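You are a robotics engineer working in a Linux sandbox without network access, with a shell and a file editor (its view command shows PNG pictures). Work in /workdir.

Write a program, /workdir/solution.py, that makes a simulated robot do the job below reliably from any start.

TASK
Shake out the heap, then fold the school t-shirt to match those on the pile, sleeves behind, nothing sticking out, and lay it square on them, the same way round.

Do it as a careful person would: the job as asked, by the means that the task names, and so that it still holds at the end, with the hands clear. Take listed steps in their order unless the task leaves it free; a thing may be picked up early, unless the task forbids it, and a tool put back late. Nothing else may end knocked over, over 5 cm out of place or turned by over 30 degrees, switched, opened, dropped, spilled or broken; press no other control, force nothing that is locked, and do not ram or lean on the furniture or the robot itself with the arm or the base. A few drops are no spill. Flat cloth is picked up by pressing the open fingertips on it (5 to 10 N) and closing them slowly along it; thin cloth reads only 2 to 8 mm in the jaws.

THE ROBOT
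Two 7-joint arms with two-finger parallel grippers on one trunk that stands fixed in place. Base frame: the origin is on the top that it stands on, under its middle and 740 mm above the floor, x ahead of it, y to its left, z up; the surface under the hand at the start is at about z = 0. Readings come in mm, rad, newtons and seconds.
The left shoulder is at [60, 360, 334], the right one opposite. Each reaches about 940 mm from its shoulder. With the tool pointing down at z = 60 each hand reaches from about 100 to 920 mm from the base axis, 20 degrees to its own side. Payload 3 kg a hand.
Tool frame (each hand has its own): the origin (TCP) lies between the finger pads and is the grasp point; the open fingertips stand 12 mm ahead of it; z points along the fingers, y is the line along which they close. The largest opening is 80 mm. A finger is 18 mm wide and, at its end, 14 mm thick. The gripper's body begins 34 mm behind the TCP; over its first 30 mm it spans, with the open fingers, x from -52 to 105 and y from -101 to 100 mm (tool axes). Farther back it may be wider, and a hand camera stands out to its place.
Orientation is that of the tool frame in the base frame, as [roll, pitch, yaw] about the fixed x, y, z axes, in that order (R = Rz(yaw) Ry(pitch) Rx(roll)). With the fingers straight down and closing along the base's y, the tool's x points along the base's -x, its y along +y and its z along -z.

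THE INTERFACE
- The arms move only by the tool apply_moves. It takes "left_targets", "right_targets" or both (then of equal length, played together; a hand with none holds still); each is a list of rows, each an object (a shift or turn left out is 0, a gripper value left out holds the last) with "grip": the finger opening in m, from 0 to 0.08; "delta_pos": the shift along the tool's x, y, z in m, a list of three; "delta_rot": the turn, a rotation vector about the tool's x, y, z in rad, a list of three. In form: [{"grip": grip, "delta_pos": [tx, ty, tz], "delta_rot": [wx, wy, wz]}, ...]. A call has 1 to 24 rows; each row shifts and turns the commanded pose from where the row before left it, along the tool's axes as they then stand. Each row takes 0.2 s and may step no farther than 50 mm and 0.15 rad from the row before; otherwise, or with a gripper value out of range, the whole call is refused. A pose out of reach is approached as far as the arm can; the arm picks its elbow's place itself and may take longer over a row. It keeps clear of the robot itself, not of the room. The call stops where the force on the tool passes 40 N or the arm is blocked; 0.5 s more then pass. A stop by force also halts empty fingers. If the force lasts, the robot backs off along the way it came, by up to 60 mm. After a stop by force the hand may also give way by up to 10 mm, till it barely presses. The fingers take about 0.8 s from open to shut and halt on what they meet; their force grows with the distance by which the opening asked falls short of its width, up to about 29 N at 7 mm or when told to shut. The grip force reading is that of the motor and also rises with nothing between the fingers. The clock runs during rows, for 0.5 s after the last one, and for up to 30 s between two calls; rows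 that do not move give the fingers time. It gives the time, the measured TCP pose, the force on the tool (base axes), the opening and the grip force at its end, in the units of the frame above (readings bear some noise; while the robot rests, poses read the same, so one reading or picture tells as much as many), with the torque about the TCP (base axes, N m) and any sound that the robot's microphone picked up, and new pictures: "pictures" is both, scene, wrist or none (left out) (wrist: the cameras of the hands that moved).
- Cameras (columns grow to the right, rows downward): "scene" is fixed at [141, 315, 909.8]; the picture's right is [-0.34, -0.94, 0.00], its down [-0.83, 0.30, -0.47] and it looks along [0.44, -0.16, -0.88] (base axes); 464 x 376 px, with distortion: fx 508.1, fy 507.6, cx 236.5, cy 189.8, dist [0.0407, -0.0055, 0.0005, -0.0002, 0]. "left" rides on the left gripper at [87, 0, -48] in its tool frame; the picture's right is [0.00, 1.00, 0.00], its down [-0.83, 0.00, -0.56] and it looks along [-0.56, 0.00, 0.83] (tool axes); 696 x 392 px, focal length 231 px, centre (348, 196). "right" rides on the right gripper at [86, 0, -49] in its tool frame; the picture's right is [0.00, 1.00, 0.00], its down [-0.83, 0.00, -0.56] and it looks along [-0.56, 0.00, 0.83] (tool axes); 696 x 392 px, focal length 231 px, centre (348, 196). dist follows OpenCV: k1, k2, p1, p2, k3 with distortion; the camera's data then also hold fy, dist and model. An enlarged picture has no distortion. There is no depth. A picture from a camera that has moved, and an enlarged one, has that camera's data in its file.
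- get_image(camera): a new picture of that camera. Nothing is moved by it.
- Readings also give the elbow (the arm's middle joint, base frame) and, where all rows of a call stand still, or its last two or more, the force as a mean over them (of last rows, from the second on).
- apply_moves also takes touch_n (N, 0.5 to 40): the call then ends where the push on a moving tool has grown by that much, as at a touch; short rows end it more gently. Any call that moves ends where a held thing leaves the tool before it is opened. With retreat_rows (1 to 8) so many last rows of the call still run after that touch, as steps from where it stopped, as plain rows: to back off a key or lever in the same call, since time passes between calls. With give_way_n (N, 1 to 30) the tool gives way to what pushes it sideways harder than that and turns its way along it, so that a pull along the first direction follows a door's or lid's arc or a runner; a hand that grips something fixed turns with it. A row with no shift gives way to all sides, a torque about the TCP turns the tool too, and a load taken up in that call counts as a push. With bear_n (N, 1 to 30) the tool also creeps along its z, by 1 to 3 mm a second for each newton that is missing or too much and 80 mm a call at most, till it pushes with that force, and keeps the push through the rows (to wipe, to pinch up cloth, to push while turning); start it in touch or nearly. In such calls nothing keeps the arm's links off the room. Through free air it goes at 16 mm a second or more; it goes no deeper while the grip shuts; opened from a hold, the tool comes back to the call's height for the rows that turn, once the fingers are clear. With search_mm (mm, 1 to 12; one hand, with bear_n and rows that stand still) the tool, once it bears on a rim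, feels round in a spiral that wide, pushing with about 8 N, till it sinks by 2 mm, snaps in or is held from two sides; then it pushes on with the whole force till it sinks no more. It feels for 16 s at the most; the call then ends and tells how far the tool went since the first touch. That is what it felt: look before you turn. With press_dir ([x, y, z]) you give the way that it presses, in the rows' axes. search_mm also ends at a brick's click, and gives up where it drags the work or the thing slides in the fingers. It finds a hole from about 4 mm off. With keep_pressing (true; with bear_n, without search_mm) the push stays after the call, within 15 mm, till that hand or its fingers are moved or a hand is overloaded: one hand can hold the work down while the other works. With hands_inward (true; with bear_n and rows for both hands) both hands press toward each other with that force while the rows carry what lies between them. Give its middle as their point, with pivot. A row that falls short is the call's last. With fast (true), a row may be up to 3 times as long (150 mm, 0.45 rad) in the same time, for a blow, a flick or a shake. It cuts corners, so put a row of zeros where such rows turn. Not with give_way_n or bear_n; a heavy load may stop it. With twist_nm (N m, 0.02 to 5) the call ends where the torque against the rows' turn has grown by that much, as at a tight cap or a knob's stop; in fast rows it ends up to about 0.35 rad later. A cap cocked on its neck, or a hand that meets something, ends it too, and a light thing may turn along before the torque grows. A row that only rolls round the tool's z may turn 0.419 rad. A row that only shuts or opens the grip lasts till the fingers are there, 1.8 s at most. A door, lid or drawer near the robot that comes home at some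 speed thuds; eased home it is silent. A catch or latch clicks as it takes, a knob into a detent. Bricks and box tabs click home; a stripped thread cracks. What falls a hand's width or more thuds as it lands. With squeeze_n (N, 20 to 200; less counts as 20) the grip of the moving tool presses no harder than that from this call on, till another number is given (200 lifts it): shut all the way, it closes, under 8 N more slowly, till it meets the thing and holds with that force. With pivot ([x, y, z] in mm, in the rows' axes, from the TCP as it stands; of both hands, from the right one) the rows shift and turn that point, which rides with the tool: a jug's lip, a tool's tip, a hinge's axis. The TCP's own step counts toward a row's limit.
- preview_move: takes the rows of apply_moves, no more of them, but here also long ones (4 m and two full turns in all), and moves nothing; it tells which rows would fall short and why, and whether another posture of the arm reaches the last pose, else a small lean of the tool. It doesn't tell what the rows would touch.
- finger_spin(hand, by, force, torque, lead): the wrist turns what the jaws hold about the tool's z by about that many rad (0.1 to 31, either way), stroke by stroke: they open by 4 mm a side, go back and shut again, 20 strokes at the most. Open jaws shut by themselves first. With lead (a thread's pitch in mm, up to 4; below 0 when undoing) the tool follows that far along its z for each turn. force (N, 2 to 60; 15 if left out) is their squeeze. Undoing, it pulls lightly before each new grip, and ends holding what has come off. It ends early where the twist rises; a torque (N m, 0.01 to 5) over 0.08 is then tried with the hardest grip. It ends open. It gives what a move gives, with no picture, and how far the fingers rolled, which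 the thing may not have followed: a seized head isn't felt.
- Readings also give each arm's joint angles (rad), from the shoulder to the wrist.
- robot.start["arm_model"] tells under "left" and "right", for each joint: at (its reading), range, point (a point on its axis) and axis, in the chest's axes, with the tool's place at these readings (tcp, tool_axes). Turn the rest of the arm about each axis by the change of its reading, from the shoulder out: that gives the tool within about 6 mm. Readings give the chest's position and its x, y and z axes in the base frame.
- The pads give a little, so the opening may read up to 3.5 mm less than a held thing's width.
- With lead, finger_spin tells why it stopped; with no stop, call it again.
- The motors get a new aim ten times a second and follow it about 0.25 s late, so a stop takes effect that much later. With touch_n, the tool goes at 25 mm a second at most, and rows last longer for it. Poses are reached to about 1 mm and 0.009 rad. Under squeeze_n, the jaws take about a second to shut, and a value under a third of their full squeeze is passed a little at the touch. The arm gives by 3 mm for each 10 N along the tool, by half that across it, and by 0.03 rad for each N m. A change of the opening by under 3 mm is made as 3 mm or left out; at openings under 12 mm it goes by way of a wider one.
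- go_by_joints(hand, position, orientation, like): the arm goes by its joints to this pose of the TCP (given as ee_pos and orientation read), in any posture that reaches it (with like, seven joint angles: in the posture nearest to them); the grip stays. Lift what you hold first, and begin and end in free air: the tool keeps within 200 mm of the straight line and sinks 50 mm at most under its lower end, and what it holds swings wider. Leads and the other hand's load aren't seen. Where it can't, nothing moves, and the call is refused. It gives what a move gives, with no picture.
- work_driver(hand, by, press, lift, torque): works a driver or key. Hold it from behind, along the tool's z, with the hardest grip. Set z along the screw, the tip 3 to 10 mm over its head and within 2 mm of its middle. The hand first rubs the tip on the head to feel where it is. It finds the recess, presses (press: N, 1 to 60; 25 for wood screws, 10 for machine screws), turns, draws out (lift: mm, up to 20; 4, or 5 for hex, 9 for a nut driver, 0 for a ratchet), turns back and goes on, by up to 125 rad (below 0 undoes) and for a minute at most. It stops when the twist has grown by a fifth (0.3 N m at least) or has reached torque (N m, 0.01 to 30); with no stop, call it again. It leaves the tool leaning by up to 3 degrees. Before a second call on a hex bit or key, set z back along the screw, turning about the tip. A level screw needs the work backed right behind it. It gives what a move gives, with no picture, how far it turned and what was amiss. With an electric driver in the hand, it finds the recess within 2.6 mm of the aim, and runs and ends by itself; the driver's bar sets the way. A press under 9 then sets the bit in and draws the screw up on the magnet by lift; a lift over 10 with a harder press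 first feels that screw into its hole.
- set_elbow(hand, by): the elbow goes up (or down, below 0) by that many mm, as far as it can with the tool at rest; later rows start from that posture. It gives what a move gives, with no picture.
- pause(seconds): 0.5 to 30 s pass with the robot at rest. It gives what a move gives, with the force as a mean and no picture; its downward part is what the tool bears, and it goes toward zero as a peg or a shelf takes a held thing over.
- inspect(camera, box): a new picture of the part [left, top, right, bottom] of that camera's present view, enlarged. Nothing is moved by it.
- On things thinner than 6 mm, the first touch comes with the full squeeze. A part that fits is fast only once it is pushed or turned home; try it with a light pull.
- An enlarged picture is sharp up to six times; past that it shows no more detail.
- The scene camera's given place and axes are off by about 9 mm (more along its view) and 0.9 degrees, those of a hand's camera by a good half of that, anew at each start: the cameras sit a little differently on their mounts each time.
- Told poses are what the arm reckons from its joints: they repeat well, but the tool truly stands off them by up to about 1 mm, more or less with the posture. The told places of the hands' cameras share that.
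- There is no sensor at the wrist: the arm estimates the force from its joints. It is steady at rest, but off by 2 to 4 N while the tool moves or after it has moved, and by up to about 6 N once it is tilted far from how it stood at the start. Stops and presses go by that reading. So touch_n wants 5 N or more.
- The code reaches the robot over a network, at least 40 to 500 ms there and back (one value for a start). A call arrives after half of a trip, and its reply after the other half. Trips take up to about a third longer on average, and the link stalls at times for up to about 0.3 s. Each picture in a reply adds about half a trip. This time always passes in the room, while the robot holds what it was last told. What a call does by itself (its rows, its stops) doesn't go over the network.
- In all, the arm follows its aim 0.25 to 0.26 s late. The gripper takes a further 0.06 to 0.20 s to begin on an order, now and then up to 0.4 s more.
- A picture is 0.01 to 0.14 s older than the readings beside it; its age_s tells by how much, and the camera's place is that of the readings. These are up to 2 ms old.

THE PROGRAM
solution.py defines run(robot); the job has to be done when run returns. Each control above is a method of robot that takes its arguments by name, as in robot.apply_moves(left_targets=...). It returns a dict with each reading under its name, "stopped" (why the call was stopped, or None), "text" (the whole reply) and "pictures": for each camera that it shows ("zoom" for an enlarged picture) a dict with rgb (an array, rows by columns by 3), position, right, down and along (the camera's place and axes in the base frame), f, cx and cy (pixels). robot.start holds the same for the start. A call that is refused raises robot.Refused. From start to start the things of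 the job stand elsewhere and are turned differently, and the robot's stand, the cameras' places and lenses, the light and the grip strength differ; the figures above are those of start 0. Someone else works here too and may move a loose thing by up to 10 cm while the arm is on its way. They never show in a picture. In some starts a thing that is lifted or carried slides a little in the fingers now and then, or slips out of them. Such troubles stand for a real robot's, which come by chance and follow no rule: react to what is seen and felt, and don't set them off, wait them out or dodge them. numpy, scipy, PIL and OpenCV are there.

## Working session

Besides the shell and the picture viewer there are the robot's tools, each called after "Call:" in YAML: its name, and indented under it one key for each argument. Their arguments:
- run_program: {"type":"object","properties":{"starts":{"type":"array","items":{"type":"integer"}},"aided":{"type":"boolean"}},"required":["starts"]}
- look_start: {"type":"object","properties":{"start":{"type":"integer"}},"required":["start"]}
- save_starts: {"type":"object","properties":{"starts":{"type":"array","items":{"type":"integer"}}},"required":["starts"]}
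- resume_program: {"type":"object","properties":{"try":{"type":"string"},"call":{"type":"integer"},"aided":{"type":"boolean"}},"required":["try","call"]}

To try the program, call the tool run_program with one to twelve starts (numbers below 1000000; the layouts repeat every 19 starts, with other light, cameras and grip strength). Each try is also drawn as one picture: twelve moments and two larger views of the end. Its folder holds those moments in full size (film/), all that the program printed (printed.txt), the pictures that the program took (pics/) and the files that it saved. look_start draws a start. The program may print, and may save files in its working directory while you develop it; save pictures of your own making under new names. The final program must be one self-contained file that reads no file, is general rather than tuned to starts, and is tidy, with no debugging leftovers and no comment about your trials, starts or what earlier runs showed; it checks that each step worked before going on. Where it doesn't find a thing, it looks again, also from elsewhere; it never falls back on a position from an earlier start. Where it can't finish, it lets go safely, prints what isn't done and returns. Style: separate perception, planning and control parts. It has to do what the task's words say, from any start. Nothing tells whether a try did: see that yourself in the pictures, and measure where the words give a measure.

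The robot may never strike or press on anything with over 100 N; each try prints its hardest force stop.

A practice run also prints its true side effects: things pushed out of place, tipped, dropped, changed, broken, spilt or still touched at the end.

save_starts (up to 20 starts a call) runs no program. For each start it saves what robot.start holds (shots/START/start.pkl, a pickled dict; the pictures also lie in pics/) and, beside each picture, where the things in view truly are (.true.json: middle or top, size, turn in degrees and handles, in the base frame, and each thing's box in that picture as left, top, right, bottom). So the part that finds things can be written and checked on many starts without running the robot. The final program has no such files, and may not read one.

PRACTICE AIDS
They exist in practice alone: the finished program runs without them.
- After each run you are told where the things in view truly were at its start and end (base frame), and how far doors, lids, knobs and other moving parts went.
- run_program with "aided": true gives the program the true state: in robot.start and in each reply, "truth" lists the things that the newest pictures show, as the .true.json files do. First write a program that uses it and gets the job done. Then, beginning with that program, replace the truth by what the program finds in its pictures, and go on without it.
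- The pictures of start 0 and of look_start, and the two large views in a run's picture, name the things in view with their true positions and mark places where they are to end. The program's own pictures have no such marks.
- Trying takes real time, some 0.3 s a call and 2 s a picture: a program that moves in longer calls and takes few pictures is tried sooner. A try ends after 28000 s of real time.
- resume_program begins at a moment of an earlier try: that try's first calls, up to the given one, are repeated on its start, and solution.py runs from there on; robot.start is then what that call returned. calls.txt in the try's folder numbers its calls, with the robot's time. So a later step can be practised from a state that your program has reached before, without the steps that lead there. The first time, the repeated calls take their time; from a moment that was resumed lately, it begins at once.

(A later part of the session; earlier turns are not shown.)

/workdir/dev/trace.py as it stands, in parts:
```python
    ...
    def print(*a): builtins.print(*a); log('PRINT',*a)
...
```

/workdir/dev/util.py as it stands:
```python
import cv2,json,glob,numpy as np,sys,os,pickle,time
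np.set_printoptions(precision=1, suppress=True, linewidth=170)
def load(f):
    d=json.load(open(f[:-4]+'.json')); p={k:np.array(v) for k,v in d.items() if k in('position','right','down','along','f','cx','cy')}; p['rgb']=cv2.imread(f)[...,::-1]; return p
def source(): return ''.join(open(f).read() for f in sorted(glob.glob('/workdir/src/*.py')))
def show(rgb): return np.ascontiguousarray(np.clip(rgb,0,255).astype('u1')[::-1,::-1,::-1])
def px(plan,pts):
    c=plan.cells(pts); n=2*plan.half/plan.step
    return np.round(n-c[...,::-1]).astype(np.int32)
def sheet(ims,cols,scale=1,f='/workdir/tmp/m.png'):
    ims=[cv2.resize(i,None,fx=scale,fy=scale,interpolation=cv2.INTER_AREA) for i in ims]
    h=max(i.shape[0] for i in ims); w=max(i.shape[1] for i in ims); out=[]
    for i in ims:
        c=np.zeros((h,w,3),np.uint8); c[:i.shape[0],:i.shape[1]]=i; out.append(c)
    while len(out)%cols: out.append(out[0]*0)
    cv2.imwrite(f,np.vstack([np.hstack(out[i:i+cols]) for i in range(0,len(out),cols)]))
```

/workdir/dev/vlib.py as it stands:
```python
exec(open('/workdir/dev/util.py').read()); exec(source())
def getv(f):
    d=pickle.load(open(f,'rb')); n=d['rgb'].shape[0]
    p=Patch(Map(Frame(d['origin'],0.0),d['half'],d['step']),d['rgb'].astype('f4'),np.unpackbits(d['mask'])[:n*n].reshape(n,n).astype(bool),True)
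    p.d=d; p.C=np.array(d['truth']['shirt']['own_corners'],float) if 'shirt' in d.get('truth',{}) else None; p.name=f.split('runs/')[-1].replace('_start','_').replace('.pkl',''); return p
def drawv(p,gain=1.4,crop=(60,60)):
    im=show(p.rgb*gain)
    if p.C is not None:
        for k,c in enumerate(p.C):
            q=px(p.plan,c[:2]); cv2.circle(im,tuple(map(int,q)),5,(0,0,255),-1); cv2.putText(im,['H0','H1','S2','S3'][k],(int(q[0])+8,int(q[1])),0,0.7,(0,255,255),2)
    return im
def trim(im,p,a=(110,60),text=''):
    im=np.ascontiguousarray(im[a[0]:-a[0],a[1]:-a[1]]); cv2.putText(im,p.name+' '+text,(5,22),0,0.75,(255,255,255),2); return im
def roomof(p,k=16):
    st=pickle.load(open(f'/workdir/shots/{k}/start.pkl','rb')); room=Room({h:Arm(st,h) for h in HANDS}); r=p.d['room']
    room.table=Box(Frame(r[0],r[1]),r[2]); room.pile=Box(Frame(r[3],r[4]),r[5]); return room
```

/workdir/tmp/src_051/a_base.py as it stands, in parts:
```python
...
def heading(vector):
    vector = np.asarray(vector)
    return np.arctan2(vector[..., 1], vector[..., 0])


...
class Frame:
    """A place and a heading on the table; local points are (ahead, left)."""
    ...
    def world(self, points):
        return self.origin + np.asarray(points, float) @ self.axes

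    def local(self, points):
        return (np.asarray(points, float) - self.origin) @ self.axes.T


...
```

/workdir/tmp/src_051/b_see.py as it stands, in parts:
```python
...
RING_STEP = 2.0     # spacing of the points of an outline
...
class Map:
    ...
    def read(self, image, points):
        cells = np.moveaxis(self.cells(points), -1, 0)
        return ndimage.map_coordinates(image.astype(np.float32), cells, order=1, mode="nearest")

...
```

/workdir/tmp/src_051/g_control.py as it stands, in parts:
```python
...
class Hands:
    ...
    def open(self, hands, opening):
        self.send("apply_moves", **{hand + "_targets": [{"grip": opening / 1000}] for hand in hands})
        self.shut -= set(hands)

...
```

```bash
cd /workdir; cat > tmp/t19.py <<'E'
exec(open('/workdir/dev/vlib.py').read())
HALF_NECK = np.array([(12, 0), (11, 20), (6, 35), (2, 45), (1, 54), (7, 62), (12, 70), (17, 80), (26, 100), (35, 120), (44, 140)], float)
NECKLINE = np.r_[HALF_NECK[:0:-1] * [1, -1], HALF_NECK]
def find_neck(patch):
    depth = (ndimage.distance_transform_edt(patch.mask) - ndimage.distance_transform_edt(~patch.mask)) * patch.plan.step
    def misfit(values):
        bent = NECKLINE + values[3] * np.maximum(np.abs(NECKLINE[:, 1:]) - 54, 0) * [1, 0]
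        return np.r_[patch.plan.read(depth, Frame(values[:2], values[2]).world(bent)), 10 * values[3]]
    ring, span = patch.ring, int(58 / RING_STEP)
    before, after = np.roll(ring, span, 0)[::4], np.roll(ring, -span, 0)[::4]
    guesses = np.c_[(before + after) / 2, heading(after - before) + np.pi / 2, np.zeros(len(before))]
    guesses = sorted(guesses, key=lambda guess: np.abs(misfit(guess)[4:-5]).mean())[:6]
    fit = min((optimize.least_squares(misfit, guess, loss="soft_l1", f_scale=2, x_scale=[1, 1, 0.01, 0.01], max_nfev=20) for guess in guesses), key=lambda fit: fit.cost)
    return Frame(fit.x[:2], fit.x[2]), np.abs(fit.fun[4:-5]).mean(), np.abs(fit.fun).max(), fit.x[3]
if __name__=='__main__':
  R=[]
  for f in sorted(glob.glob('/workdir/runs/051*/v*.pkl')+glob.glob('/workdir/runs/048*/v*.pkl')):
    p=getv(f)
    if p.d['kind']!='look' or p.C is None or p.d['steps'][-1:] in ([],['fold']): continue
    F,m,mx,b=find_neck(p); n=F.local(p.d['truth']['shirt']['neck'][:2])
    R.append((m,mx,p.name,p.d['steps'][-1],n.round(),round(b,2)))
  for r in sorted(R)[:110]: print('%.1f %.0f'%r[:2],*r[2:])
E
time python3 tmp/t19.py
```

```text
0.7 2 051_2/v09 hem [ 7. -4.] -0.04
0.8 2 051_12/v03 ends [ 7. -1.] -0.08
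0.8 2 051_2/v07 ends [12. -4.] 0.01
0.9 2 048_0/v05 ends [13. -4.] -0.05
0.9 2 051_6/v07 hem [ 5. -2.] -0.03
0.9 3 048_15/v03 ends [7. 1.] -0.03
0.9 2 051_8/v11 hem [ 7. -3.] 0.03
1.0 2 051_14/v05 hem [ 7. -1.] 0.01
1.0 4 048_2/v10 shake [8. 3.] -0.02
1.0 2 051_4/v05 hem [ 7. -2.] -0.02
1.0 3 051_8/v07 ends [11. -2.] -0.02
1.0 4 048_4/v05 hem [8. 2.] -0.02
1.0 2 051_5/v05 hem [ 4. -2.] 0.03
1.0 2 048_4/v06 hem [ 7. -1.] -0.03
1.0 4 051_10/v07 hem [ 4. -2.] 0.02
1.0 2 051_0/v07 hem [10. -3.] -0.02
1.1 4 051_16/v03 ends [ 6. -1.] 0.02
1.1 2 048_15/v10 hem [ 9. -2.] 0.01
1.1 3 051_5/v03 ends [ 4. -3.] -0.03
1.1 3 051_5/v06 sleeves [ 3. -0.] 0.05
1.1 6 051_6/v05 hem [ 4. -1.] 0.04
1.1 3 051_8/v09 ends [11. -3.] -0.01
1.1 5 051_14/v03 ends [12. -0.] -0.08
1.1 2 048_12/v07 ends [ 6. -3.] -0.01
1.1 24 051_10/v04 sleeves [ 6. -3.] 0.06
1.2 3 051_10/v06 sleeves [ 3. -2.] 0.04
1.2 2 048_16/v07 hem [ 6. -2.] -0.04
1.2 4 051_16/v07 ends [10. -2.] -0.04
1.2 2 051_0/v06 sleeves [ 8. -3.] -0.0
1.2 3 048_12/v09 hem [ 8. -3.] 0.01
1.2 4 051_10/v03 ends [ 4. -1.] 0.03
1.2 3 051_6/v06 sleeves [ 2. -2.] 0.03
1.3 3 051_10/v09 ends [11. -6.] -0.07
1.3 2 048_8/v05 hem [ 6. -2.] -0.0
1.3 4 051_0/v05 hem [ 9. -1.] 0.02
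1.3 3 051_3/v05 hem [ 4. -4.] -0.0
1.3 3 051_10/v05 hem [ 6. -5.] 0.02
1.4 3 051_16/v05 hem [ 5. -0.] -0.01
1.4 4 048_16/v05 ends [6. 2.] 0.05
1.4 4 051_8/v03 ends [ 7. -2.] 0.04
1.4 2 051_8/v05 hem [ 6. -6.] -0.0
1.4 3 051_6/v03 ends [5. 0.] 0.04
1.5 3 051_2/v05 hem [ 5. -5.] -0.04
1.5 3 048_2/v06 ends [11. -2.] 0.01
1.6 5 048_4/v10 ends [12. -1.] -0.02
1.6 3 051_0/v08 sleeves [ 8. -4.] -0.02
1.6 5 048_2/v09 ends [ 8. -0.] -0.12
1.6 4 051_0/v04 sleeves [ 9. -0.] 0.01
1.8 4 048_18/v06 ends [9. 1.] 0.04
1.8 3 051_12/v05 hem [ 3. -7.] -0.01
1.8 4 048_15/v05 shake [10. -1.] -0.05
1.9 8 051_5/v04 sleeves [56. 37.] -0.68
1.9 6 051_8/v08 shake [102. 131.] -0.64
2.0 29 051_3/v04 sleeves [ 6. -3.] -0.02
2.0 6 051_16/v06 shake [116. 106.] -0.62
2.0 24 051_4/v11 sleeves [ 7. -6.] 0.05
2.0 20 048_2/v04 shake [ -3. 114.] -0.58
2.1 6 048_16/v02 shake [106.  55.] -0.46
2.1 7 051_14/v02 shake [134.  -7.] -0.29
2.1 28 051_2/v02 shake [  34. -142.] -0.59
2.1 6 048_0/v10 hem [6. 3.] -0.01
2.1 6 048_18/v09 shake [104.  15.] -0.48
2.2 4 048_4/v03 ends [12.  2.] 0.0
2.2 16 048_4/v11 sleeves [10.  8.] -0.18
2.2 6 048_18/v03 shake [127.  76.] -0.6
2.2 8 051_17/v08 shake [11.  4.] -0.04
2.3 5 048_8/v02 shake [72. 26.] -0.35
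2.3 8 048_2/v07 sleeves [10. -5.] -0.25
2.3 5 048_15/v02 shake [73. 43.] -0.43
2.4 4 048_8/v04 sleeves [5. 1.] 0.02
2.4 16 051_17/v07 shake [11.  4.] -0.08
2.4 7 051_2/v03 ends [80. 29.] -0.48
2.5 6 051_17/v02 shake [18. -6.] -0.08
2.5 11 051_5/v02 shake [ 92. -91.] -0.6
2.6 5 051_3/v03 ends [6. 2.] 0.01
2.6 5 051_12/v02 shake [93. 22.] -0.39
2.6 45 048_8/v11 stack [ 94. -89.] -0.06
2.6 9 048_18/v04 shake [127.  27.] -0.59
2.6 7 051_4/v10 ends [  5. -11.] 0.01
2.7 26 048_18/v07 sleeves [219. -46.] -0.51
2.7 12 051_17/v04 shake [6. 1.] 0.03
2.8 7 048_0/v06 sleeves [34.  1.] -0.31
2.8 12 051_2/v06 shake [167. -96.] -0.39
2.8 7 051_17/v03 shake [63. 44.] -0.53
2.8 7 051_8/v02 shake [18. 12.] -0.48
2.9 23 051_4/v09 sleeves [  3. 258.] -0.54
2.9 7 048_0/v08 ends [137.  84.] -0.48
3.0 16 051_10/v10 sleeves [ -0. -41.] -0.6
3.0 8 051_0/v02 shake [11. -1.] -0.07
3.0 9 051_4/v08 sleeves [-4. 80.] -0.78
3.0 17 048_18/v02 shake [39. 41.] -0.53
3.0 12 048_15/v04 sleeves [7. 2.] -0.51
3.0 8 048_16/v06 sleeves [ -4. -83.] -0.74
3.2 19 051_16/v04 sleeves [390.  56.] -0.44
3.2 13 048_12/v03 shake [  53. -107.] -0.59
3.2 13 048_12/v08 sleeves [33. 76.] -0.56
3.3 7 051_6/v02 shake [20.  8.] -0.42
3.3 12 048_4/v04 sleeves [169.  88.] -0.58
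3.3 34 051_16/v08 sleeves [ 94. 130.] -0.5
3.3 8 051_4/v07 ends [  61. -302.] -0.51
3.3 10 048_12/v02 shake [ 48. -97.] -0.6
3.3 20 051_14/v11 ends [ 379. -137.] -0.39
3.4 22 048_0/v02 shake [  -4. -124.] -0.47
3.4 8 051_16/v10 ends [290. -10.] -0.42
3.4 17 051_17/v05 shake [  47. -116.] -0.48
3.4 16 048_2/v08 shake [  95. -135.] -0.04
3.4 11 051_3/v02 shake [104. -93.] -0.36
3.4 17 051_8/v06 shake [85.  2.] -0.32
3.5 10 048_12/v06 shake [137.  76.] -0.28
3.5 9 048_8/v03 ends [ 10. -88.] -0.21
real	0m33.158s
user	0m31.359s
sys	0m1.289s
```

```bash
cd /workdir; cat tmp/ed.py; grep -h "bear_n" runs/048_start{0,12,16}/log.txt | tail -30 | cut -c1-150; grep -h "PACKET" runs/048_start{0,12,16}/log.txt; grep -n "halve\|half\|def stack" -A12 tmp/src_048/h_job.py | sed -n 1,90p
```

```text
def sub(f,a,b,n=1):
    f='/workdir/src/'+f; s=open(f).read(); assert s.count(a)>=1,(f,a); open(f,'w').write(s.replace(a,b) if n==0 else s.replace(a,b,n))
def cut(f,a,b,new):
    f='/workdir/src/'+f; s=open(f).read(); i=s.index(a); j=s.index(b,i) if b else len(s); open(f,'w').write(s[:i]+new+s[j:])
#102 apply ['bear_n'] t=257/692 l:[370 160  17] F[2 3 8] w1.9 q r:[ 400 -252   15] F[ 0 -1  8] w3.5 q 
#114 apply ['bear_n'] t=286/805 l:[543 215  15] F[2 3 7] w2.9 q r:[ 548 -209   15] F[ 1 -5  7] w3.2 q 
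#126 apply ['bear_n'] t=316/916 l:[520 183  15] F[2 2 7] w2.6 q r:[538 -77  15] F[-1 -2  7] w3.8 q 
#138 apply ['bear_n'] t=352/1019 l:[554 132  15] F[0 3 7] w2.6 q r:[227 150  14] F[-2  0  6] w2.9 q 
#148 apply ['bear_n'] t=381/1096 l:[ 568 -134   15] F[ 1 -4  6] w2.6 q r:[ 252 -181   16] F[ 2 -2  0] w4.8 q 
#158 apply ['bear_n'] t=408/1168 l:[208  55  17] F[-2  0  3] w2.6 q r:[198 -81  17] F[-2 -1  5] w3.8 q 
#175 apply ['bear_n'] t=447/1281 l:[515  62  19] F[1 0 7] w2.9 q r:[547 -70  19] F[-2  0  6] w5.1 q 
#27 apply ['bear_n'] t=52/88 r:[548 221  16] F[ 1 -2  6] w2.4 q 
#41 apply ['bear_n'] t=81/172 r:[ 423 -238   16] F[ 1 -2  6] w2.4 q 
#53 apply ['bear_n'] t=107/263 r:[ 420 -232   16] F[ 2 -2  7] w3.2 q 
#65 apply ['bear_n'] t=133/361 r:[ 421 -228   16] F[ 2 -2  6] w0.0 q 
#70 apply ['bear_n'] t=139/386 r:[ 414 -225   16] F[ 2 -2  8] w2.4 q 
#82 apply ['bear_n'] t=166/474 r:[ 417 -235   16] F[ 2 -1  5] w3.2 q 
#96 apply ['bear_n'] t=200/604 l:[337 170  15] F[-2  0  5] w3.2 q r:[ 421 -243   16] F[ 1 -2  5] w4.4 q 
#108 apply ['bear_n'] t=233/738 l:[295  80  14] F[-1  0  6] w3.2 q[-0.8 -0.9  2.1  2.6  1.6  0.8  0.6] r:[ 566 -240   16] F[ 3 -1  6] w4.0 q 
#122 apply ['bear_n'] t=266/854 l:[558  99  15] F[1 0 6] w2.8 q r:[ 560 -152   15] F[ 1 -2  8] w3.2 q 
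#133 apply ['bear_n'] t=292/935 l:[210 150  15] F[ 3 -2 20] w4.0 q r:[532  83  15] F[2 1 7] w2.4 q 
#147 apply ['bear_n'] t=340/1045 l:[ 162 -169   15] F[ 0 -2  5] w4.0 q r:[ 502 -160   15] F[ 1 -3  6] w3.2 q 
#160 apply ['bear_n'] t=375/1108 l:[156  27  16] F[0 1 5] w3.6 q r:[ 170 -109   18] F[ 1 -1  6] w4.0 q 
#179 apply ['bear_n'] t=410/1202 l:[487  16  19] F[-2  1  6] w4.8 q r:[ 476 -116   20] F[ 2 -1  7] w4.0 q 
#28 apply ['bear_n'] t=57/90 r:[586 206  15] F[-1 -3  7] w3.0 q 
#42 apply ['bear_n'] t=89/183 r:[ 423 -231   15] F[-1 -2  6] w3.7 q 
#54 apply ['bear_n'] t=118/297 r:[ 426 -246   14] F[ 0 -2  6] w2.4 q 
#66 apply ['bear_n'] t=148/387 l:[555 183  15] F[2 1 7] w2.6 q r:[ 408 -238   17] F[-1 -2  5] w3.4 q 
#78 apply ['bear_n'] t=179/471 l:[300  61  15] F[-2  2  7] w2.6 q r:[ 590 -251   15] F[ 0 -2  8] w3.5 q 
#90 apply ['bear_n'] t=208/568 l:[568 112  15] F[1 2 6] w2.7 q r:[ 560 -153   15] F[ 2 -1  6] w2.9 q 
#102 apply ['bear_n'] t=238/661 l:[236 152  15] F[2 0 7] w4.2 q r:[547  79  15] F[0 1 5] w2.2 q 
#115 apply ['bear_n'] t=277/746 l:[ 218 -184   16] F[-2 -2  6] w3.5 q r:[ 520 -172   15] F[ 1 -2  7] w2.9 q 
#127 apply ['bear_n'] t=314/850 l:[171  54  16] F[-4  0  4] w3.8 q r:[162 -82  18] F[-2 -2  4] w3.7 q 
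#145 apply ['bear_n'] t=351/961 l:[484  21  18] F[1 1 6] w3.8 q r:[ 488 -116   22] F[-2 -2  4] w6.7 q 
   PACKET [ 313.  -458.9] -8.5 [213.6 177.4] excess 5 disc [-13.3   1.5] fill 0.97 False
   PACKET [480.  -10.9] 7.8 [231.7 185.5] excess 11 disc [ 3.1 -1.1] fill 0.90 []
   PACKET [ 312.9 -458.8] -8.6 [213.5 177.6] excess 4 disc [-13.3   1.4] fill 0.96 []
   PACKET [479.5 -10.9] 7.6 [227.8 182.6] excess 10 disc [ 2.4 -0.8] fill 0.91 []
   PACKET [ 308. -464.] -7.9 [213.2 189.5] excess 5 disc [-1.3  0.1] fill 0.92 []
   PACKET [ 300.4 -491. ] -9.4 [214.4 177.7] excess 4 disc [-13.2   1.6] fill 0.96 False
   PACKET [439.4 -50.8] 1.3 [210.7 181.6] excess 7 disc [-14.9  24.3] fill 0.97 ['print off centre']
   PACKET [ 300.7 -490.6] -9.4 [214.1 177.7] excess 4 disc [-13.5   1.5] fill 0.96 []
   PACKET [439. -51.] 1.4 [207.3 178.7] excess 7 disc [-15.3  24. ] fill 0.97 ['print off centre']
   PACKET [ 295.8 -488.1] -14.6 [214.4 186.7] excess 10 disc [-10.3  23.5] fill 0.92 ['print off centre']
   PACKET [ 313.9 -459.5] -7.2 [214.3 177.9] excess 4 disc [-13.5   1.6] fill 0.96 False
   PACKET [439.7 -44.2] -3.6 [219.2 184.6] excess 10 disc [-5.9 -0.2] fill 0.94 []
   PACKET [ 313.8 -459.4] -7.2 [214.  177.8] excess 4 disc [-13.5   1.5] fill 0.96 []
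   PACKET [439.5 -44.3] -3.7 [215.7 181.6] excess 10 disc [-5.9 -0.5] fill 0.94 []
   PACKET [ 312.7 -463.2] -3.5 [207.6 189.1] excess 8 disc [-4.9 -1.8] fill 0.93 []
211:        half, other = self.size[1] / 2 - 5, shirt.edge(-side)
212:        if other.max() < half + 40:
213:            half += np.clip((half + 5 - np.median(other)) / 2, -8, 8)
214:        return np.array([half, half])
215-
216-    def can_fold(self, shirt):
217-        return (all(plan_side_fold(self.room, shirt, side, self.fold_line(shirt, side)) for side in SIDES)
218:                and plan_half_fold(self.room, shirt, self.size[0]))
219-
220-    def fold(self, patch):
221-        """Make the next fold: a side onto the back or, after both, the collar end onto the hem.
222-
223-        Tells whether the shirt lay fit for that.
224-        """
225:        half, seen = self.size[1] / 2, Shirt(patch, self.folding.hem, self.folding.width)
226-        if seen.length < FLAT_LENGTH or self.steps[-7:] == ["fold"] * 7:
227-            return False
228:        open_sides = [side for side in SIDES if np.median(seen.edge(side)) > half + 35]
229-        shirt = self.folding = realign(patch, self.folding, open_sides)
230:        if any(np.abs(shirt.edge(side) - half).max() > 30 for side in SIDES if side not in open_sides):
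231-            return False
232-        self.steps.append("fold")
233-        if open_sides:
234-            side = max(open_sides, key=lambda side: shirt.edge(side).max())
235-            self.turn_over(plan_side_fold(self.room, shirt, side, self.fold_line(shirt, side)))
236-        else:
237:            self.turn_over(plan_half_fold(self.room, shirt, self.size[0]), tilt=0.08)
238-            self.where = shirt.hem.world([-130, 0])
239-        return True
240-
241-    # Laying it on the pile
242-
243:    def stack(self):
244-        """Carry the packet onto the pile; gives what is amiss with it there."""
245-        self.measure_pile()
246-        packet = find_packet(self.look(18))
247-        action = self.hands.first_in_reach(plan_carry(self.room, packet.box) if packet else [])
248-        self.steps.append("stack")
249-        self.hands.pinch(action, 8.0, tilt=0.12)
250-        self.hands.carry({hand: keys[3:9] for hand, keys in action.items()}, 38)
251-        self.hands.carry({hand: keys[9:-1] for hand, keys in action.items()}, 25)
252-        self.hands.let_go(HANDS, 44)
253-        top = find_packet(self.look_at_pile(PILE_TOP + 12))
254-        return top.faults(self.size) if top else ["not folded"]
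255-
```

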